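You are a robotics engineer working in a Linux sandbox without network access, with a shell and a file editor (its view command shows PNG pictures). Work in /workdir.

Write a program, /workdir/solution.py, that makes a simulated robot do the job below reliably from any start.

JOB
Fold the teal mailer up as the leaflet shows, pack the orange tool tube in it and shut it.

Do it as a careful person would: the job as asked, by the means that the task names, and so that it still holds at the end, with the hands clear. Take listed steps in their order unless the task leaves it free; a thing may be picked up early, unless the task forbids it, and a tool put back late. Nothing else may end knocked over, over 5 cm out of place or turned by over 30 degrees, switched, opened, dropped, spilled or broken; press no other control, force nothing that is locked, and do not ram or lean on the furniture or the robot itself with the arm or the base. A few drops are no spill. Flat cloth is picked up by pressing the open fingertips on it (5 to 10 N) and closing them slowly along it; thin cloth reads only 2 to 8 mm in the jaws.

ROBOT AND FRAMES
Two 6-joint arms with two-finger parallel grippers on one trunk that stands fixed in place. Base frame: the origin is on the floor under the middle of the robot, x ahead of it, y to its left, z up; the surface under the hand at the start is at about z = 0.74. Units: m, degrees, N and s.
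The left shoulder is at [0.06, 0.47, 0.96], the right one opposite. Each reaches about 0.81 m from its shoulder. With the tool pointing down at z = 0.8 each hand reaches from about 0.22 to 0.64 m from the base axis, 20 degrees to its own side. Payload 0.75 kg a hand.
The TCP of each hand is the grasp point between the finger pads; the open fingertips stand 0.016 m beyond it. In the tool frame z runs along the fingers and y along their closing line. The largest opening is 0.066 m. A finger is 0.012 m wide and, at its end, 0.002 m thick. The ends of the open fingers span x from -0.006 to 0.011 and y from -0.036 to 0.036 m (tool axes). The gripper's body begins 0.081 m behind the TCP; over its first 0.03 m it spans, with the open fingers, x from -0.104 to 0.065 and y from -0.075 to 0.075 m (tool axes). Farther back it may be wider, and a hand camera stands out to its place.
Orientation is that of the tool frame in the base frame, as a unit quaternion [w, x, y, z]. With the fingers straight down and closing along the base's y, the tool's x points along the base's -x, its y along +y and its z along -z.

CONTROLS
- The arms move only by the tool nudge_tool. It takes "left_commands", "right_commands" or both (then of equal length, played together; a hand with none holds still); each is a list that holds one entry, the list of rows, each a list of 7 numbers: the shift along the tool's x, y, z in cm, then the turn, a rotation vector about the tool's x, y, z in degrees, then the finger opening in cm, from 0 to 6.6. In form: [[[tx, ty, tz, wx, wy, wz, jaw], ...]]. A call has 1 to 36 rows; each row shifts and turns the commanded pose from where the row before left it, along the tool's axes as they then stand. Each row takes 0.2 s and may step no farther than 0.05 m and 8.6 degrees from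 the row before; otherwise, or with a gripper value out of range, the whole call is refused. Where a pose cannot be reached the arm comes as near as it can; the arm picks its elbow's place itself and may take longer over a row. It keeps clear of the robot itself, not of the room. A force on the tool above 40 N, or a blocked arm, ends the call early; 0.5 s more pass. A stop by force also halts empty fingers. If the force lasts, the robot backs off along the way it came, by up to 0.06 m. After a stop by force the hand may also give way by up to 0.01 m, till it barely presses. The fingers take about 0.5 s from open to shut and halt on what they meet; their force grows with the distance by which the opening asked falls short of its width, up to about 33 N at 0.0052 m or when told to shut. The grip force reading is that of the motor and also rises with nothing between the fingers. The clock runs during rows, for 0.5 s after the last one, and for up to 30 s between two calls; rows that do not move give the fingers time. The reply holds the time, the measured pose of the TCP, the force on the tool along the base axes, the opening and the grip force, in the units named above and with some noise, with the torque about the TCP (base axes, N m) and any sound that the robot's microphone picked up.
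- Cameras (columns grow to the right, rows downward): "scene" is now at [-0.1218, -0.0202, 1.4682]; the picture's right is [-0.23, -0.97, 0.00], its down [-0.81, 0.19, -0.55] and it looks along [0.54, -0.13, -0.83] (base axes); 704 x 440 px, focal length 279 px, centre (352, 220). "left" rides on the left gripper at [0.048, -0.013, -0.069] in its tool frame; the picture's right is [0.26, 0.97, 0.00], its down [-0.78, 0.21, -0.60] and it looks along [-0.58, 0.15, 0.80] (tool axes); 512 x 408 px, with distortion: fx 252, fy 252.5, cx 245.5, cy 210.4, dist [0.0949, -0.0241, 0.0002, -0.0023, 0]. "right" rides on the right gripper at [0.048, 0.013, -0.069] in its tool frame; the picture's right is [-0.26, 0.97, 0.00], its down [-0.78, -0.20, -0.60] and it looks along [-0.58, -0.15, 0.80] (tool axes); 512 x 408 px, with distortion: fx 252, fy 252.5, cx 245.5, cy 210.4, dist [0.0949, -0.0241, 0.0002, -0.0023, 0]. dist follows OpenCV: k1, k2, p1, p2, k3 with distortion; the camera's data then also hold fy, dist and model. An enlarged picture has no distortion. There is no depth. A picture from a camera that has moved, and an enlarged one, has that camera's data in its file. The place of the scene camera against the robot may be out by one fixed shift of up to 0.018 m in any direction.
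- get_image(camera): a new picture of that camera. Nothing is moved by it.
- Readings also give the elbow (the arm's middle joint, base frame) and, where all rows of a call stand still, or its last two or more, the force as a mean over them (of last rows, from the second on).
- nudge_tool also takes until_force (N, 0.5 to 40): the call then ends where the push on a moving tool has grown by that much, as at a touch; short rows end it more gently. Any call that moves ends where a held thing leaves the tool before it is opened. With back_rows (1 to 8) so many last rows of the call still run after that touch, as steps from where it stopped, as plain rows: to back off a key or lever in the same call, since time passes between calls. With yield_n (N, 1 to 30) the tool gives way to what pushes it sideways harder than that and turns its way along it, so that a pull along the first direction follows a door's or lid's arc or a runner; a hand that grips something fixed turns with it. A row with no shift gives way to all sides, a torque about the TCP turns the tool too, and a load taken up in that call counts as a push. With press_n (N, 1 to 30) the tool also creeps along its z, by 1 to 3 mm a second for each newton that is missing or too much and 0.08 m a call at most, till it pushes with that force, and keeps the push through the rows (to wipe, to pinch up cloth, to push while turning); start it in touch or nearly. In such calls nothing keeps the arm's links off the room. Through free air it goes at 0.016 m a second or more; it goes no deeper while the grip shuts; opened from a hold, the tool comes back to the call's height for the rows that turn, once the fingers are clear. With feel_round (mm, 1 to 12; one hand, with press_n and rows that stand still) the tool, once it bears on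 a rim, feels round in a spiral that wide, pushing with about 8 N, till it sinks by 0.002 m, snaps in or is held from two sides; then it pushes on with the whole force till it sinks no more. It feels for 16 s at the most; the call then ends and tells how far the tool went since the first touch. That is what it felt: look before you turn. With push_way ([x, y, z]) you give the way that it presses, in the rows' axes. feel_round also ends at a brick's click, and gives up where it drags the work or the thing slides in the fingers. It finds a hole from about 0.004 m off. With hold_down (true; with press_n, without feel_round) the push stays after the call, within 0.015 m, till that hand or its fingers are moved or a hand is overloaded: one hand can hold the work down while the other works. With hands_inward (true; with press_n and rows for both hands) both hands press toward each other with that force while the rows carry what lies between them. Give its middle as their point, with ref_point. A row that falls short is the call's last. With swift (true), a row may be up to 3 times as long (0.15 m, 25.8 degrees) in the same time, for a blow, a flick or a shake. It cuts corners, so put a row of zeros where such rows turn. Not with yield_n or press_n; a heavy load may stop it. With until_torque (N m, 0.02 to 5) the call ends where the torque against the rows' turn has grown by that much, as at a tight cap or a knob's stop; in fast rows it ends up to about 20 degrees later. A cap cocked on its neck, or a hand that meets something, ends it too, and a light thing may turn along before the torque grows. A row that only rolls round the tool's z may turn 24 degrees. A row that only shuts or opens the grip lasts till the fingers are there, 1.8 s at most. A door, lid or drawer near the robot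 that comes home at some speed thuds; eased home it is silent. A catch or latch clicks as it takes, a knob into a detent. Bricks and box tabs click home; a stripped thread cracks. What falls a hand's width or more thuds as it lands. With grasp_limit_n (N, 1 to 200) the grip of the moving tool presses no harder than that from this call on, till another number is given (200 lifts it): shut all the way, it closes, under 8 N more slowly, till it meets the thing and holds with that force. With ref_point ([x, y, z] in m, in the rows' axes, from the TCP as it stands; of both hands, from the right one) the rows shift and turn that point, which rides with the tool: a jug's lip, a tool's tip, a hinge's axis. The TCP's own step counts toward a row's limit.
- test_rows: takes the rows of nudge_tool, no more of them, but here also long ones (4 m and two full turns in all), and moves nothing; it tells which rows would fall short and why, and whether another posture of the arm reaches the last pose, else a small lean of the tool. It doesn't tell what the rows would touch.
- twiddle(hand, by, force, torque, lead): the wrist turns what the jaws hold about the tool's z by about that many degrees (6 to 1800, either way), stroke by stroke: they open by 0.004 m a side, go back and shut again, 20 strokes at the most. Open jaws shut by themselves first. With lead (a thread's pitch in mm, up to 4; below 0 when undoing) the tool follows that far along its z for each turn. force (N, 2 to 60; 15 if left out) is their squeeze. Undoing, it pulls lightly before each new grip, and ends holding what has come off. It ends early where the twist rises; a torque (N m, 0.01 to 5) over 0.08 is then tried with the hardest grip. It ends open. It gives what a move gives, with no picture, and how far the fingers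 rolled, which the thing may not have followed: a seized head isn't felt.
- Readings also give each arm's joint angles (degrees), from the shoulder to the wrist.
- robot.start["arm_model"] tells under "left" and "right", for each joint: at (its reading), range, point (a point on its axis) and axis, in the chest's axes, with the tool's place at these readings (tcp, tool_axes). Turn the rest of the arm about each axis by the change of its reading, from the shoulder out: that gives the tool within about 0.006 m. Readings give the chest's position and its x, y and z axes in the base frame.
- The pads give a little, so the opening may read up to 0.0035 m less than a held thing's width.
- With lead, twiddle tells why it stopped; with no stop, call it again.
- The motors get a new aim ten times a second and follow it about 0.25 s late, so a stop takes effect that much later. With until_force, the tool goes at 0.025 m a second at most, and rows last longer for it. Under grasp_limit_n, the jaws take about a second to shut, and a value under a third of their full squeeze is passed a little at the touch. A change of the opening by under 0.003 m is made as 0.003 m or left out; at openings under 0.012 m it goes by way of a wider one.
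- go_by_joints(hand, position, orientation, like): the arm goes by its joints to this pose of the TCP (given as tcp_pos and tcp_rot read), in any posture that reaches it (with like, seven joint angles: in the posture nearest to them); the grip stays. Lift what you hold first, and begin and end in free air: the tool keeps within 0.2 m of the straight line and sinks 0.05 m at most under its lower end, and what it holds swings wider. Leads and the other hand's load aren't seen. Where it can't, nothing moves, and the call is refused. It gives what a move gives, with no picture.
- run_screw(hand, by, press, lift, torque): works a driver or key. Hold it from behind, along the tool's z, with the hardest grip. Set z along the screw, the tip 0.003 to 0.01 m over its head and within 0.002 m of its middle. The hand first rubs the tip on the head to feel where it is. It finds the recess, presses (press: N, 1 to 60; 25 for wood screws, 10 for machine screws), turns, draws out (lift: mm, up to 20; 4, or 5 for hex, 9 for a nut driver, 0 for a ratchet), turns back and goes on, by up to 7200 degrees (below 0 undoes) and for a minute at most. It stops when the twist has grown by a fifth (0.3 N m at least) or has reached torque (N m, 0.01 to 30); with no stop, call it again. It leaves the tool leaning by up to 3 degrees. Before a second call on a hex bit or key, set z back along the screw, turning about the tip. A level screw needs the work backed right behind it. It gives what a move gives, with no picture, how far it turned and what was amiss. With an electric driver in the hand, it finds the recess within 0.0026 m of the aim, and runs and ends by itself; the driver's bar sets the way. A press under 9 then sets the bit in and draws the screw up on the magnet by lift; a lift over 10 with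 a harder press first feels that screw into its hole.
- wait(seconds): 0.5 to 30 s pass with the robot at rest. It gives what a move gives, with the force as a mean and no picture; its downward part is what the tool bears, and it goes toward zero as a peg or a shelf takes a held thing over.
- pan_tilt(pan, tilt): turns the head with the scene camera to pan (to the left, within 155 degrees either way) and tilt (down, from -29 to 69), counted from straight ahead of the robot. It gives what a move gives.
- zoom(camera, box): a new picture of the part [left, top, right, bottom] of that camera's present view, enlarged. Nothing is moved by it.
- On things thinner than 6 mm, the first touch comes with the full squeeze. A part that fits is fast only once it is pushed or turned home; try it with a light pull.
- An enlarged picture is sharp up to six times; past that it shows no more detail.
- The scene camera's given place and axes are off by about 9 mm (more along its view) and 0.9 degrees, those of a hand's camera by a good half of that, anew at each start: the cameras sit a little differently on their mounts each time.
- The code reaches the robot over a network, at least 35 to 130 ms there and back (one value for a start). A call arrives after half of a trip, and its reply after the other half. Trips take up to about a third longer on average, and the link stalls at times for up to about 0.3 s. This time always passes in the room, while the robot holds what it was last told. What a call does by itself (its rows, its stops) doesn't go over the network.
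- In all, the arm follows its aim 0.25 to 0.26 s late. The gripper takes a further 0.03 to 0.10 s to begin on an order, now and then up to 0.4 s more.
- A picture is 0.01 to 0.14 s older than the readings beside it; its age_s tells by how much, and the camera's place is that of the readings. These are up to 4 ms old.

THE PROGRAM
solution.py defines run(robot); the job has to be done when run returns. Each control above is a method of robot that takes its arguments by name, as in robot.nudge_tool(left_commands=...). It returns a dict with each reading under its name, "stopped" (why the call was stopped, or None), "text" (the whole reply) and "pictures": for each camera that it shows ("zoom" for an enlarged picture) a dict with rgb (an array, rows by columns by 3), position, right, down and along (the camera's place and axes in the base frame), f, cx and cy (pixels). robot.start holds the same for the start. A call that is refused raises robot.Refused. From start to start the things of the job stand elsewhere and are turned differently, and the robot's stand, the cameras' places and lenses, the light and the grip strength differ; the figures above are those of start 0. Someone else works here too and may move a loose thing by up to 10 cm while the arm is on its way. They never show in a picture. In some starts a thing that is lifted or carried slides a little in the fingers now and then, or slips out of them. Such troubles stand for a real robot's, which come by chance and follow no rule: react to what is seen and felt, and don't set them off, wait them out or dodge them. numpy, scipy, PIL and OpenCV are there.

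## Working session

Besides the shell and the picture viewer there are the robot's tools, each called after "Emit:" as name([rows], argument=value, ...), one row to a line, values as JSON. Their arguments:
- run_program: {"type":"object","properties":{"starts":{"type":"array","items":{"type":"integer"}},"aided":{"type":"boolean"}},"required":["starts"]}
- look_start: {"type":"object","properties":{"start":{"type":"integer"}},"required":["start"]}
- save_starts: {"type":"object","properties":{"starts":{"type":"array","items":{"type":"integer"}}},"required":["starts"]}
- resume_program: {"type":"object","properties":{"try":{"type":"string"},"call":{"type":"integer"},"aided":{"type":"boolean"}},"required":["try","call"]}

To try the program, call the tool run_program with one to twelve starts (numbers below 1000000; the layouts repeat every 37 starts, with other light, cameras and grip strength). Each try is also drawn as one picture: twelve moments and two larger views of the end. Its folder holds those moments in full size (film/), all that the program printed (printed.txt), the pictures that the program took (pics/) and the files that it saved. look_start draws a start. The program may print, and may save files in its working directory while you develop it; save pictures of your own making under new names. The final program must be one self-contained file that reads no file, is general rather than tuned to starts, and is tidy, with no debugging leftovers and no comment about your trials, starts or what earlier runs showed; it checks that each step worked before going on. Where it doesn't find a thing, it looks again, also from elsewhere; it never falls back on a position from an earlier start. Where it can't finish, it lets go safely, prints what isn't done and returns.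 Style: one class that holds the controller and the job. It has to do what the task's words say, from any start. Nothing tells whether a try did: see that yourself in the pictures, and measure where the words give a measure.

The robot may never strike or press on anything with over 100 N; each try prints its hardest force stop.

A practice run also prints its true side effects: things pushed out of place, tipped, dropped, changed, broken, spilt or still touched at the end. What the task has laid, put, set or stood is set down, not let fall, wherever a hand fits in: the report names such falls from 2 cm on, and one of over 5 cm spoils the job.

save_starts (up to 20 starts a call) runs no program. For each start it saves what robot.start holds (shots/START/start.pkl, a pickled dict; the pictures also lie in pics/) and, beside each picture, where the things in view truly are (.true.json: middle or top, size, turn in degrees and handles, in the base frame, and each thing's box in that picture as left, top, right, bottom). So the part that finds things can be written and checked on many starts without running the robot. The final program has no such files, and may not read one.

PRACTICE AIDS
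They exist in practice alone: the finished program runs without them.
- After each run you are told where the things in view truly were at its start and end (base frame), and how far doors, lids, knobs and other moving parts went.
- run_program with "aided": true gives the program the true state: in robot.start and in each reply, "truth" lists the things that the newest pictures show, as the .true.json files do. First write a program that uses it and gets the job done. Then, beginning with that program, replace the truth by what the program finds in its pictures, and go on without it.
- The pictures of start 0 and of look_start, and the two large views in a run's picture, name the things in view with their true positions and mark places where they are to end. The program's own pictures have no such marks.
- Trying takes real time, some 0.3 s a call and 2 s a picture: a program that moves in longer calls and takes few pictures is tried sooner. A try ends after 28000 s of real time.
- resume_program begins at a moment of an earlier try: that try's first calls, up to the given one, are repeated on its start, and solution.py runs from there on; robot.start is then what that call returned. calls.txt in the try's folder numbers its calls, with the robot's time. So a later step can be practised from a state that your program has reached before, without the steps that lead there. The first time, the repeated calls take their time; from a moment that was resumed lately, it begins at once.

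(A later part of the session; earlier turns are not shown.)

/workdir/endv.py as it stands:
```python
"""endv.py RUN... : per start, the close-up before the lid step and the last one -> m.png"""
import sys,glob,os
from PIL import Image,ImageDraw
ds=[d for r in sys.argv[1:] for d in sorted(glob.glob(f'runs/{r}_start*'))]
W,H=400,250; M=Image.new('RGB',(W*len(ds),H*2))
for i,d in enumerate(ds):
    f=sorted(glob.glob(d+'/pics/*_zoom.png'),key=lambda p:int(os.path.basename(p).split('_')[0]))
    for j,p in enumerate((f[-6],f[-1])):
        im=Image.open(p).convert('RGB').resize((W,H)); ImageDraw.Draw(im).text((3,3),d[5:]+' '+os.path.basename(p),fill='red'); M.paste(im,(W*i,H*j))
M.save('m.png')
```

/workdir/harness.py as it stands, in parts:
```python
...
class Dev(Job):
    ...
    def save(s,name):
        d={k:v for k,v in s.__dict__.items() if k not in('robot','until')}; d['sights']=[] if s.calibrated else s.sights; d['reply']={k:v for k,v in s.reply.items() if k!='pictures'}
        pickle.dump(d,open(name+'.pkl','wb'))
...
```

View /workdir/m.png

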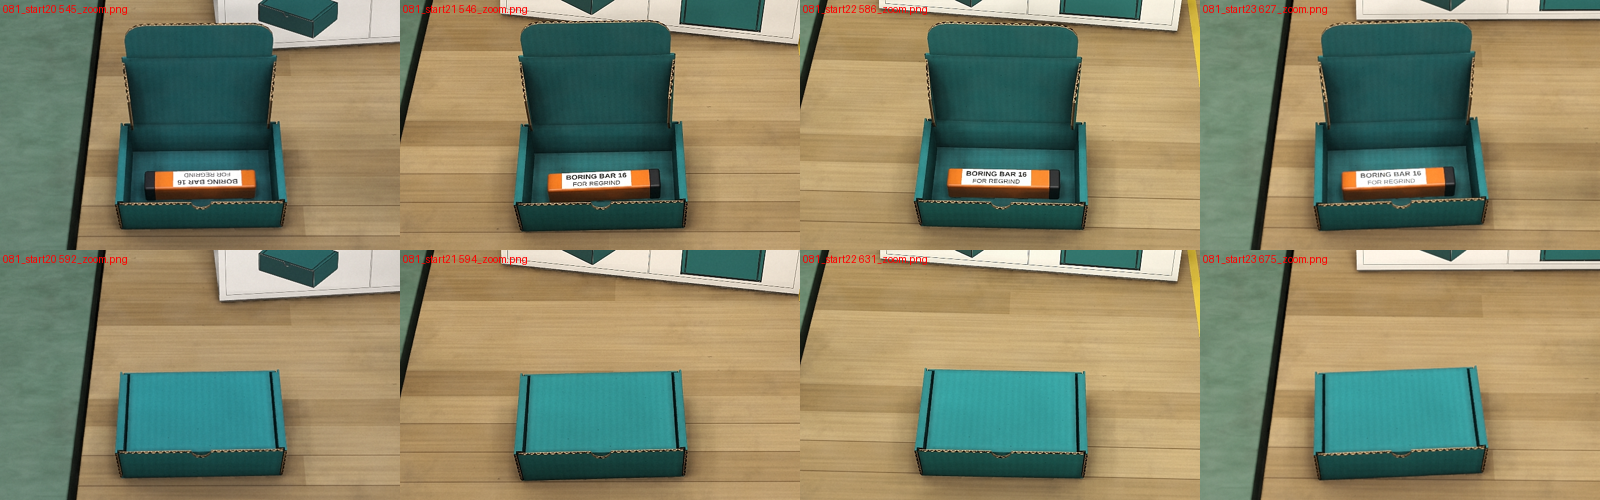

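Emit:
run_program(starts=[24,25,26,27,28,29,30,31])

```text
start 24: the program ran to its end; ended at 998 s after 565 calls; force stops 0; side effects: none; picture: runs/082_start24/film.png
truly, at the start (base frame, m): teal mailer middle [0.28, 0.021, 0.742], turned -62.0 degrees; orange tool tube middle [0.475, 0.216, 0.755], turned 162.0 degrees; teal mailer inside top [0.283, 0.023, 0.743], turned -62.0 degrees; teal mailer right outer wall middle [0.336, -0.085, 0.742], turned to -0.0 degrees (shut 90.0, open 0.0); teal mailer right back ear middle [0.406, -0.042, 0.742], turned to -0.0 degrees (shut 90.0, open 0.0); teal mailer right wall top middle [0.351, -0.111, 0.742], turned to -0.0 degrees (shut 90.0, open 0.0); teal mailer back wall middle [0.353, 0.06, 0.742], turned to 0.0 degrees (shut 90.0, open 0.0); teal mailer right inner wall middle [0.364, -0.137, 0.742], turned to -0.0 degrees (shut 90.0, open 0.0); teal mailer right front ear middle [0.262, -0.119, 0.742], turned to -0.0 degrees (shut 90.0, open 0.0); teal mailer right lid wing middle [0.474, 0.01, 0.742], turned to -0.0 degrees (shut 90.0, open 0.0); teal mailer front wall middle [0.207, -0.018, 0.742], turned to 0.0 degrees (shut 90.0, open 0.0); teal mailer lid middle [0.425, 0.098, 0.742], turned to 0.0 degrees (shut 90.0, open 0.0); teal mailer left back ear middle [0.298, 0.16, 0.742], turned to 0.0 degrees (shut 90.0, open 0.0); teal mailer left outer wall middle [0.223, 0.126, 0.742], turned to 0.0 degrees (shut 90.0, open 0.0); teal mailer tuck flap middle [0.493, 0.135, 0.742], turned to -0.1 degrees (shut 90.0, open 0.0); teal mailer left lid wing middle [0.378, 0.188, 0.742], turned to 0.0 degrees (shut 90.0, open 0.0)
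truly, at the end (base frame, m): teal mailer middle [0.393, -0.006, 0.741], turned -87.0 degrees; teal mailer inside top [0.397, -0.006, 0.743], turned -87.0 degrees; teal mailer right wall top middle [0.397, -0.096, 0.794], turned to 93.1 degrees (shut 90.0, open 0.0); teal mailer left wall top middle [0.388, 0.084, 0.794], turned to 92.9 degrees (shut 90.0, open 0.0); teal mailer left back ear middle [0.419, 0.086, 0.766], turned to 89.5 degrees (shut 90.0, open 0.0); teal mailer right back ear middle [0.429, -0.094, 0.766], turned to 89.5 degrees (shut 90.0, open 0.0); teal mailer right outer wall middle [0.398, -0.099, 0.768], turned to 89.5 degrees (shut 90.0, open 0.0); teal mailer left outer wall middle [0.387, 0.088, 0.768], turned to 89.5 degrees (shut 90.0, open 0.0); teal mailer right lid wing middle [0.397, -0.085, 0.773], turned to 97.6 degrees (shut 90.0, open 0.0); teal mailer right inner wall middle [0.397, -0.092, 0.768], turned to 86.1 degrees (shut 90.0, open 0.0); teal mailer left inner wall middle [0.388, 0.081, 0.768], turned to 86.3 degrees (shut 90.0, open 0.0); teal mailer left lid wing middle [0.388, 0.073, 0.773], turned to 98.0 degrees (shut 90.0, open 0.0); yellow hose plug middle [0.374, -0.389, 0.747], turned 0.0 degrees; teal mailer right front ear middle [0.365, -0.097, 0.767], turned to 89.5 degrees (shut 90.0, open 0.0); teal mailer left front ear middle [0.356, 0.083, 0.767], turned to 89.5 degrees (shut 90.0, open 0.0); leaflet middle [0.697, -0.067, 0.873], turned -91.0 degrees
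truly, parts that move: teal mailer right outer wall turns from 90 (shut) to 0 (open) degrees: -0 at the start, -0.1 to 90.5 on the way, 89.5 at the end; teal mailer right back ear turns from 90 (shut) to 0 (open) degrees: -0 at the start, -32.1 to 172 on the way, 89.5 at the end; teal mailer right wall top turns from 90 (shut) to 0 (open) degrees: -0 at the start, -0.3 to 99.3 on the way, 93.1 at the end; teal mailer back wall turns from 90 (shut) to 0 (open) degrees: 0 at the start, 0 to 149.1 on the way, 91.1 at the end; teal mailer right inner wall turns from 90 (shut) to 0 (open) degrees: -0 at the start, -0.2 to 109.3 on the way, 86.1 at the end; teal mailer right front ear turns from 90 (shut) to 0 (open) degrees: -0 at the start, -51.4 to 172 on the way, 89.5 at the end; teal mailer right lid wing turns from 90 (shut) to 0 (open) degrees: -0 at the start, -2 to 172 on the way, 97.6 at the end; teal mailer front wall turns from 90 (shut) to 0 (open) degrees: 0 at the start, 0 to 154.4 on the way, 89.3 at the end
The mailer is folded, packed and shut.

start 25: the program ran to its end; ended at 971 s after 535 calls; force stops 0; side effects: none; picture: runs/082_start25/film.png
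truly, at the start (base frame, m): teal mailer middle [0.247, 0.005, 0.742], turned -99.0 degrees; orange tool tube middle [0.468, 0.1, 0.756], turned 109.0 degrees; teal mailer inside top [0.251, 0.005, 0.743], turned -99.0 degrees; teal mailer left back ear middle [0.345, 0.106, 0.742], turned to -0.0 degrees (shut 90.0, open 0.0); teal mailer left inner wall middle [0.274, 0.182, 0.742], turned to -0.0 degrees (shut 90.0, open 0.0); teal mailer left wall top middle [0.27, 0.153, 0.742], turned to -0.0 degrees (shut 90.0, open 0.0); teal mailer left lid wing middle [0.426, 0.08, 0.742], turned to -0.0 degrees (shut 90.0, open 0.0); teal mailer left outer wall middle [0.265, 0.124, 0.742], turned to -0.0 degrees (shut 90.0, open 0.0); teal mailer back wall middle [0.329, -0.008, 0.742], turned to 0.0 degrees (shut 90.0, open 0.0); teal mailer lid middle [0.409, -0.02, 0.742], turned to -0.0 degrees (shut 90.0, open 0.0); teal mailer right back ear middle [0.31, -0.121, 0.742], turned to -0.0 degrees (shut 90.0, open 0.0); teal mailer right outer wall middle [0.228, -0.113, 0.742], turned to -0.0 degrees (shut 90.0, open 0.0); teal mailer right wall top middle [0.224, -0.143, 0.742], turned to -0.0 degrees (shut 90.0, open 0.0); teal mailer right inner wall middle [0.219, -0.172, 0.742], turned to -0.0 degrees (shut 90.0, open 0.0); teal mailer right lid wing middle [0.395, -0.12, 0.742], turned to -0.0 degrees (shut 90.0, open 0.0); teal mailer tuck flap middle [0.486, -0.032, 0.741], turned to 0.0 degrees (shut 90.0, open 0.0)
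truly, at the end (base frame, m): teal mailer middle [0.399, 0.006, 0.741], turned -88.0 degrees; teal mailer inside top [0.403, 0.006, 0.743], turned -88.0 degrees; teal mailer left wall top middle [0.395, 0.096, 0.794], turned to 92.9 degrees (shut 90.0, open 0.0); leaflet middle [0.689, -0.144, 0.873], turned -94.0 degrees; teal mailer left back ear middle [0.426, 0.097, 0.766], turned to 89.5 degrees (shut 90.0, open 0.0); teal mailer left outer wall middle [0.395, 0.099, 0.768], turned to 89.5 degrees (shut 90.0, open 0.0); teal mailer right wall top middle [0.402, -0.084, 0.794], turned to 93.0 degrees (shut 90.0, open 0.0); teal mailer left inner wall middle [0.395, 0.092, 0.768], turned to 86.3 degrees (shut 90.0, open 0.0); teal mailer left lid wing middle [0.395, 0.085, 0.773], turned to 98.4 degrees (shut 90.0, open 0.0); teal mailer left front ear middle [0.363, 0.095, 0.767], turned to 89.5 degrees (shut 90.0, open 0.0); teal mailer right back ear middle [0.434, -0.083, 0.766], turned to 89.5 degrees (shut 90.0, open 0.0); pin block middle [0.378, 0.535, 0.752], turned -90.0 degrees; teal mailer right outer wall middle [0.402, -0.087, 0.768], turned to 89.5 degrees (shut 90.0, open 0.0); teal mailer right lid wing middle [0.402, -0.073, 0.773], turned to 98.3 degrees (shut 90.0, open 0.0); teal mailer right inner wall middle [0.402, -0.08, 0.768], turned to 86.2 degrees (shut 90.0, open 0.0); teal mailer right front ear middle [0.37, -0.085, 0.767], turned to 89.5 degrees (shut 90.0, open 0.0)
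truly, parts that move: teal mailer left back ear turns from 90 (shut) to 0 (open) degrees: -0 at the start, -28.5 to 172 on the way, 89.5 at the end; teal mailer left inner wall turns from 90 (shut) to 0 (open) degrees: -0 at the start, -0.3 to 113.3 on the way, 86.3 at the end; teal mailer left wall top turns from 90 (shut) to 0 (open) degrees: -0 at the start, -0.2 to 98.4 on the way, 92.9 at the end; teal mailer left lid wing turns from 90 (shut) to 0 (open) degrees: -0 at the start, -3.1 to 172 on the way, 98.4 at the end; teal mailer left outer wall turns from 90 (shut) to 0 (open) degrees: -0 at the start, -0.1 to 90.6 on the way, 89.5 at the end; teal mailer back wall turns from 90 (shut) to 0 (open) degrees: 0 at the start, 0 to 148.3 on the way, 91.1 at the end; teal mailer lid turns from 90 (shut) to 0 (open) degrees: -0 at the start, -5.7 to 91.2 on the way, 91.2 at the end; teal mailer right back ear turns from 90 (shut) to 0 (open) degrees: -0 at the start, -28.2 to 172 on the way, 89.5 at the end
The mailer is folded, packed and shut.

start 26: the program ran to its end; ended at 945 s after 543 calls; force stops 0; side effects: none; picture: runs/082_start26/film.png
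truly, at the start (base frame, m): teal mailer middle [0.341, -0.22, 0.741], turned -72.0 degrees; orange tool tube middle [0.503, 0.016, 0.753], turned 171.0 degrees; teal mailer inside top [0.344, -0.219, 0.743], turned -72.0 degrees; drilled hub middle [0.389, 0.588, 0.754], turned -110.0 degrees; pin block middle [0.428, 0.485, 0.752], turned -90.0 degrees; teal mailer right front ear middle [0.299, -0.355, 0.741], turned to -0.0 degrees (shut 90.0, open 0.0); teal mailer right outer wall middle [0.378, -0.334, 0.741], turned to -0.0 degrees (shut 90.0, open 0.0); teal mailer front wall middle [0.262, -0.247, 0.741], turned to 0.0 degrees (shut 90.0, open 0.0); teal mailer right wall top middle [0.388, -0.363, 0.741], turned to 0.0 degrees (shut 90.0, open 0.0); teal mailer right inner wall middle [0.397, -0.39, 0.741], turned to 0.0 degrees (shut 90.0, open 0.0); teal mailer right back ear middle [0.454, -0.303, 0.741], turned to 0.0 degrees (shut 90.0, open 0.0); teal mailer back wall middle [0.42, -0.194, 0.741], turned to -0.0 degrees (shut 90.0, open 0.0); studded hub middle [0.407, 0.867, 0.764], turned -76.0 degrees; teal mailer left front ear middle [0.227, -0.137, 0.741], turned to -0.0 degrees (shut 90.0, open 0.0); red hose plug middle [0.334, -0.519, 0.747], turned 0.0 degrees; teal mailer left outer wall middle [0.303, -0.107, 0.741], turned to -0.0 degrees (shut 90.0, open 0.0)
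truly, at the end (base frame, m): teal mailer middle [0.396, -0.003, 0.741], turned -87.0 degrees; teal mailer inside top [0.4, -0.003, 0.743], turned -87.0 degrees; pin block middle [0.428, 0.485, 0.752], turned -90.0 degrees; teal mailer left wall top middle [0.392, 0.087, 0.794], turned to 92.8 degrees (shut 90.0, open 0.0); leaflet middle [0.733, -0.198, 0.873], turned -94.0 degrees; teal mailer left back ear middle [0.423, 0.089, 0.766], turned to 89.5 degrees (shut 90.0, open 0.0); teal mailer left outer wall middle [0.392, 0.091, 0.768], turned to 89.5 degrees (shut 90.0, open 0.0); teal mailer right wall top middle [0.401, -0.093, 0.794], turned to 92.4 degrees (shut 90.0, open 0.0); teal mailer left inner wall middle [0.392, 0.083, 0.768], turned to 86.4 degrees (shut 90.0, open 0.0); teal mailer left lid wing middle [0.393, 0.076, 0.773], turned to 97.8 degrees (shut 90.0, open 0.0); teal mailer left front ear middle [0.36, 0.086, 0.767], turned to 89.5 degrees (shut 90.0, open 0.0); teal mailer right outer wall middle [0.401, -0.096, 0.768], turned to 89.5 degrees (shut 90.0, open 0.0); teal mailer right lid wing middle [0.4, -0.082, 0.773], turned to 98.0 degrees (shut 90.0, open 0.0); teal mailer right inner wall middle [0.4, -0.089, 0.768], turned to 86.8 degrees (shut 90.0, open 0.0); teal mailer right front ear middle [0.369, -0.094, 0.767], turned to 89.5 degrees (shut 90.0, open 0.0); drilled hub middle [0.389, 0.588, 0.754], turned -110.0 degrees
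truly, parts that move: teal mailer right front ear turns from 90 (shut) to 0 (open) degrees: -0 at the start, -39.8 to 172 on the way, 89.5 at the end; teal mailer right outer wall turns from 90 (shut) to 0 (open) degrees: -0 at the start, -0.1 to 90.5 on the way, 89.5 at the end; teal mailer front wall turns from 90 (shut) to 0 (open) degrees: 0 at the start, 0 to 151.3 on the way, 89.3 at the end; teal mailer right wall top turns from 90 (shut) to 0 (open) degrees: 0 at the start, -0.3 to 99.3 on the way, 92.4 at the end; teal mailer right inner wall turns from 90 (shut) to 0 (open) degrees: 0 at the start, 0 to 112.6 on the way, 86.8 at the end; teal mailer right back ear turns from 90 (shut) to 0 (open) degrees: 0 at the start, -31.5 to 172 on the way, 89.5 at the end; teal mailer back wall turns from 90 (shut) to 0 (open) degrees: -0 at the start, -0 to 149 on the way, 91.1 at the end; teal mailer left front ear turns from 90 (shut) to 0 (open) degrees: -0 at the start, -39.6 to 172 on the way, 89.5 at the end
The mailer is folded, packed and shut.

start 27: the program ran to its end; ended at 944 s after 538 calls; force stops 0; side effects: none; picture: runs/082_start27/film.png
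truly, at the start (base frame, m): teal mailer middle [0.243, -0.099, 0.741], turned -101.0 degrees; orange tool tube middle [0.458, 0.061, 0.753], turned -7.0 degrees; teal mailer inside top [0.247, -0.1, 0.743], turned -101.0 degrees; teal mailer left back ear middle [0.345, -0.002, 0.741], turned to 0.0 degrees (shut 90.0, open 0.0); teal mailer left inner wall middle [0.277, 0.076, 0.741], turned to 0.0 degrees (shut 90.0, open 0.0); teal mailer left wall top middle [0.272, 0.048, 0.741], turned to 0.0 degrees (shut 90.0, open 0.0); teal mailer left outer wall middle [0.266, 0.018, 0.741], turned to -0.0 degrees (shut 90.0, open 0.0); teal mailer right lid wing middle [0.387, -0.23, 0.741], turned to 0.0 degrees (shut 90.0, open 0.0); teal mailer left lid wing middle [0.425, -0.032, 0.741], turned to 0.0 degrees (shut 90.0, open 0.0); teal mailer right back ear middle [0.302, -0.228, 0.741], turned to 0.0 degrees (shut 90.0, open 0.0); teal mailer lid middle [0.405, -0.131, 0.741], turned to -0.0 degrees (shut 90.0, open 0.0); teal mailer tuck flap middle [0.481, -0.145, 0.741], turned to -0.0 degrees (shut 90.0, open 0.0); teal mailer back wall middle [0.325, -0.115, 0.741], turned to -0.0 degrees (shut 90.0, open 0.0); teal mailer right outer wall middle [0.22, -0.217, 0.741], turned to -0.0 degrees (shut 90.0, open 0.0); teal mailer right wall top middle [0.215, -0.247, 0.741], turned to 0.0 degrees (shut 90.0, open 0.0); teal mailer right inner wall middle [0.209, -0.275, 0.741], turned to 0.0 degrees (shut 90.0, open 0.0)
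truly, at the end (base frame, m): teal mailer middle [0.401, -0.01, 0.741], turned -86.0 degrees; teal mailer inside top [0.405, -0.01, 0.743], turned -86.0 degrees; teal mailer right wall top middle [0.408, -0.1, 0.794], turned to 93.9 degrees (shut 90.0, open 0.0); leaflet middle [0.703, -0.195, 0.873], turned -88.0 degrees; teal mailer right outer wall middle [0.408, -0.103, 0.768], turned to 89.5 degrees (shut 90.0, open 0.0); teal mailer right lid wing middle [0.407, -0.089, 0.773], turned to 97.8 degrees (shut 90.0, open 0.0); teal mailer right inner wall middle [0.407, -0.096, 0.768], turned to 85.3 degrees (shut 90.0, open 0.0); pin block middle [0.378, 0.535, 0.752], turned -90.0 degrees; teal mailer left wall top middle [0.394, 0.08, 0.794], turned to 92.8 degrees (shut 90.0, open 0.0); teal mailer right front ear middle [0.376, -0.102, 0.767], turned to 89.5 degrees (shut 90.0, open 0.0); teal mailer left back ear middle [0.425, 0.082, 0.766], turned to 89.5 degrees (shut 90.0, open 0.0); teal mailer left outer wall middle [0.393, 0.083, 0.768], turned to 89.5 degrees (shut 90.0, open 0.0); teal mailer left inner wall middle [0.394, 0.076, 0.768], turned to 86.4 degrees (shut 90.0, open 0.0); teal mailer left lid wing middle [0.395, 0.069, 0.773], turned to 98.0 degrees (shut 90.0, open 0.0); teal mailer lid middle [0.401, -0.01, 0.792], turned to 91.4 degrees (shut 90.0, open 0.0); teal mailer left front ear middle [0.362, 0.078, 0.767], turned to 89.5 degrees (shut 90.0, open 0.0)
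truly, parts that move: teal mailer left back ear turns from 90 (shut) to 0 (open) degrees: 0 at the start, -31.5 to 172 on the way, 89.5 at the end; teal mailer left inner wall turns from 90 (shut) to 0 (open) degrees: 0 at the start, -0.1 to 109.7 on the way, 86.4 at the end; teal mailer left wall top turns from 90 (shut) to 0 (open) degrees: 0 at the start, -0.3 to 97.4 on the way, 92.8 at the end; teal mailer left outer wall turns from 90 (shut) to 0 (open) degrees: -0 at the start, -0 to 90.6 on the way, 89.5 at the end; teal mailer right lid wing turns from 90 (shut) to 0 (open) degrees: 0 at the start, -2.3 to 172 on the way, 97.8 at the end; teal mailer left lid wing turns from 90 (shut) to 0 (open) degrees: 0 at the start, -7.9 to 172 on the way, 98 at the end; teal mailer right back ear turns from 90 (shut) to 0 (open) degrees: 0 at the start, -31.4 to 172 on the way, 89.5 at the end; teal mailer lid turns from 90 (shut) to 0 (open) degrees: -0 at the start, -2.4 to 91.5 on the way, 91.4 at the end
The mailer is folded, packed and shut.

start 28: the program ran to its end; ended at 957 s after 536 calls; force stops 0; side effects: none; picture: runs/082_start28/film.png
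truly, at the start (base frame, m): teal mailer middle [0.279, -0.028, 0.741], turned -123.0 degrees; orange tool tube middle [0.495, 0.083, 0.753], turned 13.0 degrees; teal mailer inside top [0.283, -0.03, 0.743], turned -123.0 degrees; teal mailer left wall top middle [0.361, 0.097, 0.741], turned to 0.0 degrees (shut 90.0, open 0.0); teal mailer left inner wall middle [0.377, 0.122, 0.741], turned to 0.0 degrees (shut 90.0, open 0.0); teal mailer left outer wall middle [0.345, 0.072, 0.741], turned to -0.0 degrees (shut 90.0, open 0.0); teal mailer left front ear middle [0.273, 0.112, 0.741], turned to -0.0 degrees (shut 90.0, open 0.0); teal mailer right back ear middle [0.286, -0.169, 0.741], turned to 0.0 degrees (shut 90.0, open 0.0); teal mailer back wall middle [0.349, -0.074, 0.741], turned to -0.0 degrees (shut 90.0, open 0.0); teal mailer right lid wing middle [0.363, -0.203, 0.741], turned to 0.0 degrees (shut 90.0, open 0.0); teal mailer left back ear middle [0.41, 0.023, 0.741], turned to 0.0 degrees (shut 90.0, open 0.0); teal mailer lid middle [0.417, -0.118, 0.741], turned to -0.0 degrees (shut 90.0, open 0.0); teal mailer right outer wall middle [0.214, -0.129, 0.741], turned to -0.0 degrees (shut 90.0, open 0.0); teal mailer front wall middle [0.21, 0.017, 0.741], turned to 0.0 degrees (shut 90.0, open 0.0); teal mailer right inner wall middle [0.182, -0.179, 0.741], turned to 0.0 degrees (shut 90.0, open 0.0); teal mailer tuck flap middle [0.483, -0.16, 0.741], turned to -0.0 degrees (shut 90.0, open 0.0)
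truly, at the end (base frame, m): teal mailer middle [0.393, -0.003, 0.741], turned -88.0 degrees; orange tool tube middle [0.387, -0.006, 0.756], turned 92.0 degrees; teal mailer inside top [0.397, -0.003, 0.743], turned -88.0 degrees; teal mailer right wall top middle [0.397, -0.093, 0.794], turned to 93.4 degrees (shut 90.0, open 0.0); teal mailer left wall top middle [0.39, 0.087, 0.794], turned to 93.1 degrees (shut 90.0, open 0.0); teal mailer left back ear middle [0.421, 0.088, 0.766], turned to 89.5 degrees (shut 90.0, open 0.0); teal mailer right outer wall middle [0.397, -0.096, 0.768], turned to 89.5 degrees (shut 90.0, open 0.0); teal mailer right lid wing middle [0.397, -0.082, 0.773], turned to 98.3 degrees (shut 90.0, open 0.0); leaflet middle [0.719, -0.141, 0.873], turned -93.0 degrees; teal mailer left outer wall middle [0.39, 0.09, 0.768], turned to 89.5 degrees (shut 90.0, open 0.0); teal mailer right inner wall middle [0.397, -0.089, 0.768], turned to 85.9 degrees (shut 90.0, open 0.0); pin block middle [0.378, 0.535, 0.752], turned -90.0 degrees; teal mailer left inner wall middle [0.39, 0.083, 0.768], turned to 86.1 degrees (shut 90.0, open 0.0); teal mailer left lid wing middle [0.391, 0.076, 0.773], turned to 98.3 degrees (shut 90.0, open 0.0); teal mailer right front ear middle [0.365, -0.094, 0.767], turned to 89.5 degrees (shut 90.0, open 0.0); teal mailer left front ear middle [0.358, 0.086, 0.767], turned to 89.5 degrees (shut 90.0, open 0.0)
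truly, parts that move: teal mailer left wall top turns from 90 (shut) to 0 (open) degrees: 0 at the start, -0.3 to 98.4 on the way, 93.1 at the end; teal mailer left inner wall turns from 90 (shut) to 0 (open) degrees: 0 at the start, -0.4 to 106.9 on the way, 86.1 at the end; teal mailer left outer wall turns from 90 (shut) to 0 (open) degrees: -0 at the start, -0.1 to 90.6 on the way, 89.5 at the end; teal mailer left front ear turns from 90 (shut) to 0 (open) degrees: -0 at the start, -46.8 to 172 on the way, 89.5 at the end; teal mailer right back ear turns from 90 (shut) to 0 (open) degrees: 0 at the start, -36 to 172 on the way, 89.5 at the end; teal mailer back wall turns from 90 (shut) to 0 (open) degrees: -0 at the start, -0 to 150.1 on the way, 90.9 at the end; teal mailer right lid wing turns from 90 (shut) to 0 (open) degrees: 0 at the start, -2 to 172 on the way, 98.3 at the end; teal mailer left back ear turns from 90 (shut) to 0 (open) degrees: 0 at the start, -35.8 to 172 on the way, 89.5 at the end
While trying to put the tube aside: the tube is not in the jaws
The mailer is folded, packed and shut.

start 29: the program ran to its end; ended at 539 s after 332 calls; force stops 0; side effects: none; picture: runs/082_start29/film.png
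truly, at the start (base frame, m): teal mailer middle [0.258, -0.033, 0.742], turned -78.0 degrees; orange tool tube middle [0.434, 0.098, 0.756], turned 180.0 degrees; teal mailer inside top [0.262, -0.033, 0.743], turned -78.0 degrees; teal mailer right back ear middle [0.361, -0.129, 0.742], turned to -0.0 degrees (shut 90.0, open 0.0); teal mailer right outer wall middle [0.283, -0.151, 0.742], turned to -0.0 degrees (shut 90.0, open 0.0); teal mailer left back ear middle [0.314, 0.096, 0.742], turned to 0.0 degrees (shut 90.0, open 0.0); teal mailer right wall top middle [0.289, -0.18, 0.742], turned to -0.0 degrees (shut 90.0, open 0.0); teal mailer right inner wall middle [0.295, -0.209, 0.742], turned to -0.0 degrees (shut 90.0, open 0.0); teal mailer left lid wing middle [0.399, 0.1, 0.741], turned to -0.0 degrees (shut 90.0, open 0.0); teal mailer left outer wall middle [0.233, 0.084, 0.742], turned to 0.0 degrees (shut 90.0, open 0.0); teal mailer left wall top middle [0.227, 0.113, 0.742], turned to -0.0 degrees (shut 90.0, open 0.0); teal mailer right lid wing middle [0.441, -0.098, 0.742], turned to 0.0 degrees (shut 90.0, open 0.0); teal mailer back wall middle [0.339, -0.016, 0.742], turned to -0.0 degrees (shut 90.0, open 0.0); teal mailer left inner wall middle [0.221, 0.142, 0.742], turned to -0.0 degrees (shut 90.0, open 0.0); teal mailer right front ear middle [0.201, -0.162, 0.742], turned to -0.0 degrees (shut 90.0, open 0.0); teal mailer lid middle [0.419, 0.0, 0.741], turned to 0.0 degrees (shut 90.0, open 0.0)
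truly, at the end (base frame, m): teal mailer middle [0.39, 0.004, 0.741], turned -90.0 degrees; orange tool tube middle [0.487, 0.397, 0.753], turned -150.0 degrees; teal mailer inside top [0.394, 0.004, 0.743], turned -90.0 degrees; teal mailer tuck flap middle [0.468, 0.004, 0.926], turned to -0.0 degrees (shut 90.0, open 0.0); teal mailer right lid wing middle [0.458, -0.097, 0.85], turned to 1.3 degrees (shut 90.0, open 0.0); pin block middle [0.378, 0.535, 0.752], turned -90.0 degrees; teal mailer left lid wing middle [0.459, 0.105, 0.85], turned to 1.2 degrees (shut 90.0, open 0.0); teal mailer left inner wall middle [0.39, 0.183, 0.742], turned to 0.1 degrees (shut 90.0, open 0.0); teal mailer lid middle [0.459, 0.004, 0.849], turned to 0.8 degrees (shut 90.0, open 0.0); teal mailer left wall top middle [0.39, 0.154, 0.742], turned to -0.1 degrees (shut 90.0, open 0.0); teal mailer left outer wall middle [0.39, 0.124, 0.742], turned to 0.0 degrees (shut 90.0, open 0.0); drilled hub middle [0.339, 0.638, 0.754], turned -110.0 degrees; teal mailer left back ear middle [0.425, 0.094, 0.77], turned to 91.4 degrees (shut 90.0, open 0.0); teal mailer right back ear middle [0.425, -0.085, 0.77], turned to 91.3 degrees (shut 90.0, open 0.0); teal mailer left front ear middle [0.356, 0.094, 0.769], turned to 91.2 degrees (shut 90.0, open 0.0); teal mailer right front ear middle [0.322, -0.108, 0.766], turned to -21.7 degrees (shut 90.0, open 0.0)
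truly, parts that move: teal mailer right back ear turns from 90 (shut) to 0 (open) degrees: -0 at the start, -27.8 to 172 on the way, 91.3 at the end; teal mailer right outer wall turns from 90 (shut) to 0 (open) degrees: -0 at the start, -0.1 to 0.4 on the way, 0.1 at the end; teal mailer left back ear turns from 90 (shut) to 0 (open) degrees: 0 at the start, -27.9 to 172 on the way, 91.4 at the end; teal mailer right wall top turns from 90 (shut) to 0 (open) degrees: -0 at the start, -0.3 to 0.6 on the way, -0.1 at the end; teal mailer right inner wall turns from 90 (shut) to 0 (open) degrees: -0 at the start, -0 to 0.4 on the way, 0.1 at the end; teal mailer left lid wing turns from 90 (shut) to 0 (open) degrees: -0 at the start, -4.5 to 1.5 on the way, 1.2 at the end; teal mailer left outer wall turns from 90 (shut) to 0 (open) degrees: 0 at the start, -0.1 to 0.2 on the way, 0 at the end; teal mailer left wall top turns from 90 (shut) to 0 (open) degrees: -0 at the start, -0.2 to 1.1 on the way, -0.1 at the end
Giving up: the tube is not to be seen. Not done: folding the ears in, folding the side walls, folding the wings, packing the tube, shutting the lid.

start 30: the program ran to its end; ended at 999 s after 574 calls; force stops 0; side effects: none; picture: runs/082_start30/film.png
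truly, at the start (base frame, m): teal mailer middle [0.306, -0.122, 0.741], turned -87.0 degrees; orange tool tube middle [0.429, 0.097, 0.753], turned -19.0 degrees; teal mailer inside top [0.31, -0.122, 0.743], turned -87.0 degrees; teal mailer right back ear middle [0.394, -0.233, 0.741], turned to 0.0 degrees (shut 90.0, open 0.0); teal mailer right outer wall middle [0.312, -0.242, 0.741], turned to -0.0 degrees (shut 90.0, open 0.0); teal mailer right wall top middle [0.314, -0.272, 0.741], turned to 0.0 degrees (shut 90.0, open 0.0); teal mailer right inner wall middle [0.315, -0.301, 0.741], turned to 0.0 degrees (shut 90.0, open 0.0); teal mailer right lid wing middle [0.477, -0.215, 0.741], turned to 0.0 degrees (shut 90.0, open 0.0); teal mailer back wall middle [0.389, -0.118, 0.741], turned to -0.0 degrees (shut 90.0, open 0.0); teal mailer left inner wall middle [0.297, 0.057, 0.741], turned to 0.0 degrees (shut 90.0, open 0.0); teal mailer left wall top middle [0.298, 0.027, 0.741], turned to 0.0 degrees (shut 90.0, open 0.0); teal mailer left back ear middle [0.382, -0.004, 0.741], turned to 0.0 degrees (shut 90.0, open 0.0); teal mailer right front ear middle [0.23, -0.241, 0.741], turned to -0.0 degrees (shut 90.0, open 0.0); teal mailer left outer wall middle [0.3, -0.002, 0.741], turned to -0.0 degrees (shut 90.0, open 0.0); teal mailer lid middle [0.47, -0.114, 0.741], turned to -0.0 degrees (shut 90.0, open 0.0); teal mailer left lid wing middle [0.466, -0.013, 0.741], turned to 0.0 degrees (shut 90.0, open 0.0)
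truly, at the end (base frame, m): teal mailer middle [0.394, -0.01, 0.741], turned -88.0 degrees; teal mailer inside top [0.398, -0.01, 0.743], turned -88.0 degrees; leaflet middle [0.686, -0.178, 0.873], turned -82.0 degrees; teal mailer right wall top middle [0.397, -0.1, 0.794], turned to 92.7 degrees (shut 90.0, open 0.0); teal mailer left wall top middle [0.391, 0.08, 0.794], turned to 91.4 degrees (shut 90.0, open 0.0); pin block middle [0.378, 0.535, 0.752], turned -90.0 degrees; teal mailer right back ear middle [0.428, -0.099, 0.766], turned to 89.5 degrees (shut 90.0, open 0.0); teal mailer right outer wall middle [0.397, -0.103, 0.768], turned to 89.5 degrees (shut 90.0, open 0.0); teal mailer right lid wing middle [0.397, -0.089, 0.773], turned to 98.1 degrees (shut 90.0, open 0.0); teal mailer right inner wall middle [0.397, -0.096, 0.768], turned to 86.5 degrees (shut 90.0, open 0.0); teal mailer left back ear middle [0.422, 0.081, 0.766], turned to 89.5 degrees (shut 90.0, open 0.0); teal mailer left outer wall middle [0.391, 0.084, 0.768], turned to 89.5 degrees (shut 90.0, open 0.0); teal mailer right front ear middle [0.365, -0.101, 0.767], turned to 89.5 degrees (shut 90.0, open 0.0); teal mailer left inner wall middle [0.391, 0.076, 0.768], turned to 87.8 degrees (shut 90.0, open 0.0); teal mailer left lid wing middle [0.392, 0.069, 0.773], turned to 97.7 degrees (shut 90.0, open 0.0); teal mailer left front ear middle [0.359, 0.079, 0.767], turned to 89.5 degrees (shut 90.0, open 0.0)
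truly, parts that move: teal mailer right back ear turns from 90 (shut) to 0 (open) degrees: 0 at the start, -42.3 to 172 on the way, 89.5 at the end; teal mailer right outer wall turns from 90 (shut) to 0 (open) degrees: -0 at the start, -0.1 to 90.5 on the way, 89.5 at the end; teal mailer right wall top turns from 90 (shut) to 0 (open) degrees: 0 at the start, -0.4 to 99.4 on the way, 92.7 at the end; teal mailer right inner wall turns from 90 (shut) to 0 (open) degrees: 0 at the start, 0 to 106.3 on the way, 86.5 at the end; teal mailer right lid wing turns from 90 (shut) to 0 (open) degrees: 0 at the start, -1.8 to 172 on the way, 98.1 at the end; teal mailer back wall turns from 90 (shut) to 0 (open) degrees: -0 at the start, -0 to 151.8 on the way, 91.1 at the end; teal mailer left inner wall turns from 90 (shut) to 0 (open) degrees: 0 at the start, -1.5 to 108.8 on the way, 87.8 at the end; teal mailer left wall top turns from 90 (shut) to 0 (open) degrees: 0 at the start, -0.2 to 98.8 on the way, 91.4 at the end
While trying to put the tube aside: the tube is not in the jaws
While trying to fold the left side: the left flap did not come up
The mailer is folded, packed and shut.

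start 31: the program ran to its end; ended at 981 s after 540 calls; force stops 0; side effects: none; picture: runs/082_start31/film.png
truly, at the start (base frame, m): teal mailer middle [0.288, -0.108, 0.741], turned -92.0 degrees; orange tool tube middle [0.48, 0.068, 0.753], turned -17.0 degrees; teal mailer inside top [0.292, -0.108, 0.743], turned -92.0 degrees; teal mailer right back ear middle [0.366, -0.225, 0.741], turned to 0.0 degrees (shut 90.0, open 0.0); teal mailer left inner wall middle [0.295, 0.071, 0.741], turned to 0.0 degrees (shut 90.0, open 0.0); teal mailer left wall top middle [0.294, 0.042, 0.741], turned to 0.0 degrees (shut 90.0, open 0.0); teal mailer right lid wing middle [0.45, -0.215, 0.741], turned to 0.0 degrees (shut 90.0, open 0.0); teal mailer right outer wall middle [0.284, -0.228, 0.741], turned to -0.0 degrees (shut 90.0, open 0.0); teal mailer back wall middle [0.371, -0.111, 0.741], turned to -0.0 degrees (shut 90.0, open 0.0); teal mailer left outer wall middle [0.292, 0.012, 0.741], turned to -0.0 degrees (shut 90.0, open 0.0); teal mailer left back ear middle [0.374, 0.004, 0.741], turned to 0.0 degrees (shut 90.0, open 0.0); teal mailer right wall top middle [0.283, -0.258, 0.741], turned to 0.0 degrees (shut 90.0, open 0.0); teal mailer right inner wall middle [0.282, -0.287, 0.741], turned to 0.0 degrees (shut 90.0, open 0.0); teal mailer lid middle [0.453, -0.114, 0.741], turned to -0.0 degrees (shut 90.0, open 0.0); teal mailer left front ear middle [0.211, 0.01, 0.741], turned to -0.0 degrees (shut 90.0, open 0.0); teal mailer left lid wing middle [0.457, -0.013, 0.741], turned to 0.0 degrees (shut 90.0, open 0.0)
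truly, at the end (base frame, m): teal mailer middle [0.401, 0.001, 0.741], turned -88.0 degrees; orange tool tube middle [0.394, 0.001, 0.756], turned -88.0 degrees; teal mailer inside top [0.405, 0.001, 0.743], turned -88.0 degrees; teal mailer left wall top middle [0.397, 0.091, 0.794], turned to 93.1 degrees (shut 90.0, open 0.0); teal mailer right wall top middle [0.404, -0.089, 0.794], turned to 92.9 degrees (shut 90.0, open 0.0); teal mailer left back ear middle [0.429, 0.092, 0.766], turned to 89.5 degrees (shut 90.0, open 0.0); teal mailer left outer wall middle [0.397, 0.095, 0.768], turned to 89.5 degrees (shut 90.0, open 0.0); teal mailer left inner wall middle [0.398, 0.087, 0.768], turned to 86.1 degrees (shut 90.0, open 0.0); teal mailer left lid wing middle [0.398, 0.08, 0.773], turned to 98.4 degrees (shut 90.0, open 0.0); leaflet middle [0.694, -0.106, 0.873], turned -99.0 degrees; pin block middle [0.378, 0.535, 0.752], turned -90.0 degrees; teal mailer left front ear middle [0.365, 0.09, 0.767], turned to 89.5 degrees (shut 90.0, open 0.0); teal mailer right back ear middle [0.435, -0.088, 0.766], turned to 89.5 degrees (shut 90.0, open 0.0); teal mailer right outer wall middle [0.404, -0.092, 0.768], turned to 89.5 degrees (shut 90.0, open 0.0); teal mailer right lid wing middle [0.404, -0.078, 0.773], turned to 98.3 degrees (shut 90.0, open 0.0); teal mailer right inner wall middle [0.404, -0.085, 0.768], turned to 86.3 degrees (shut 90.0, open 0.0)
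truly, parts that move: teal mailer right back ear turns from 90 (shut) to 0 (open) degrees: 0 at the start, -31.6 to 172 on the way, 89.5 at the end; teal mailer left inner wall turns from 90 (shut) to 0 (open) degrees: 0 at the start, -0.3 to 111 on the way, 86.1 at the end; teal mailer left wall top turns from 90 (shut) to 0 (open) degrees: 0 at the start, -0.2 to 98.5 on the way, 93.1 at the end; teal mailer right lid wing turns from 90 (shut) to 0 (open) degrees: 0 at the start, -2.1 to 172 on the way, 98.3 at the end; teal mailer right outer wall turns from 90 (shut) to 0 (open) degrees: -0 at the start, -0.1 to 90.5 on the way, 89.5 at the end; teal mailer back wall turns from 90 (shut) to 0 (open) degrees: -0 at the start, -0 to 149.1 on the way, 91.1 at the end; teal mailer left outer wall turns from 90 (shut) to 0 (open) degrees: -0 at the start, -0.1 to 90.7 on the way, 89.5 at the end; teal mailer left back ear turns from 90 (shut) to 0 (open) degrees: 0 at the start, -31.6 to 172 on the way, 89.5 at the end
The mailer is folded, packed and shut.
```

```bash
cd /workdir; ls runs/082_start29/pics | grep png | tail -42 | tr '\n' ' '; tail -45 runs/082_start29/calls.txt | tr '\n' ';'; python3 endv.py 082 >/dev/null; python3 - <<'E'
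from PIL import Image
im=Image.open('/workdir/m.png'); W=im.width//2
M=Image.new('RGB',(W,1000)); M.paste(im.crop((0,0,W,500)),(0,0)); M.paste(im.crop((W,0,2*W,500)),(0,500)); M.resize((1280,800)).save('/workdir/m2.png')
E
```

```text
251_zoom.png 257_zoom.png 263_zoom.png 265_zoom.png 269_zoom.png 270_zoom.png 274_zoom.png 278_zoom.png 295_zoom.png 296_zoom.png 299_zoom.png 303_zoom.png 321_zoom.png 322_zoom.png 325_zoom.png 329_zoom.png 346_zoom.png 347_zoom.png 348_zoom.png 349_zoom.png 350_zoom.png 351_zoom.png 352_zoom.png 353_zoom.png 356_scene.png 357_zoom.png 358_zoom.png 359_zoom.png 360_zoom.png 361_zoom.png 362_zoom.png 363_zoom.png 365_scene.png 367_scene.png 368_zoom.png 369_zoom.png 370_zoom.png 371_zoom.png 372_zoom.png 373_zoom.png 374_zoom.png 376_scene.png 287 491.5 s go_by_joints;288 494.3 s nudge_tool;289 496.1 s nudge_tool;290 497.3 s nudge_tool;291 498.5 s nudge_tool;292 499.6 s nudge_tool;293 500.8 s nudge_tool;294 502.2 s nudge_tool;295 503.6 s nudge_tool;296 504.8 s nudge_tool;297 506.4 s nudge_tool;298 509.4 s nudge_tool;299 511.9 s nudge_tool;300 513.6 s nudge_tool;301 517.6 s nudge_tool;302 517.7 s zoom;303 518.2 s zoom;304 518.9 s zoom;305 519.6 s zoom;306 520.3 s zoom;307 521.0 s zoom;308 521.8 s zoom;309 522.5 s zoom;310 524.5 s pan_tilt;311 524.6 s get_image;312 524.7 s zoom;313 525.4 s zoom;314 526.1 s zoom;315 526.8 s zoom;316 527.5 s zoom;317 528.4 s zoom;318 529.2 s zoom;319 531.1 s pan_tilt;320 531.2 s get_image;321 532.5 s pan_tilt;322 532.6 s get_image;323 532.7 s zoom;324 533.4 s zoom;325 534.1 s zoom;326 534.8 s zoom;327 535.5 s zoom;328 536.3 s zoom;329 537.0 s zoom;330 539.0 s pan_tilt;331 539.1 s get_image;
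```

View /workdir/m2.png

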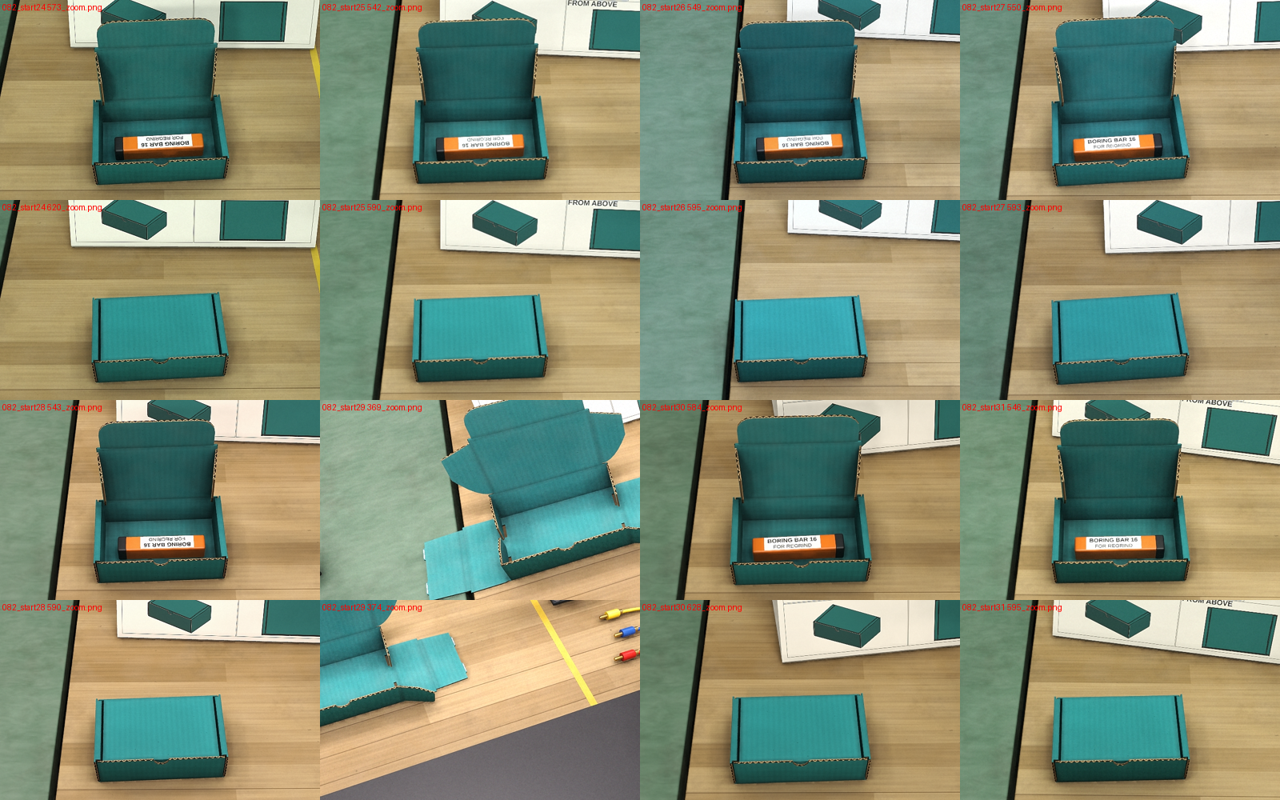

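```bash
cd /workdir && P=runs/082_start29/pics && python3 - <<'E'
from PIL import Image,ImageDraw
P='/workdir/runs/082_start29/pics/'
fs=['270_zoom','296_zoom','322_zoom','347_zoom','357_zoom','368_zoom']
M=Image.new('RGB',(1500,626))
for i,f in enumerate(fs):
    im=Image.open(P+f+'.png').convert('RGB').resize((500,313)); ImageDraw.Draw(im).text((3,3),f,fill='red'); M.paste(im,(500*(i%3),313*(i//3)))
M.save('/workdir/m.png')
E
cat $P/347_zoom.json; ls t*.py | tr '\n' ' '; grep -ln "search_tube" *.py
```

```text
{"position": [-0.1174, -0.0, 1.4702], "right": [0.0, -1.0, 0.0], "down": [-0.8202, 0.0, -0.5721], "along": [0.5721, 0.0, -0.8202], "f": 1589.6, "cx": 1067.1, "cy": 344.9, "age_s": 0.032}t1.py t10.py t11.py t12.py t13.py t2.py t20.py t21.py t22.py t23.py t24.py t25.py t26.py t3.py t4.py t5.py t6.py t69.py t7.py t70.py t71.py t72.py t73.py t74.py t75.py t8.py t9.py final.py
final_v10.py
final_v11.py
see.py
see_v10.py
see_v3.py
see_v5.py
see_v6.py
solution.py
v10.py
v8.py
```

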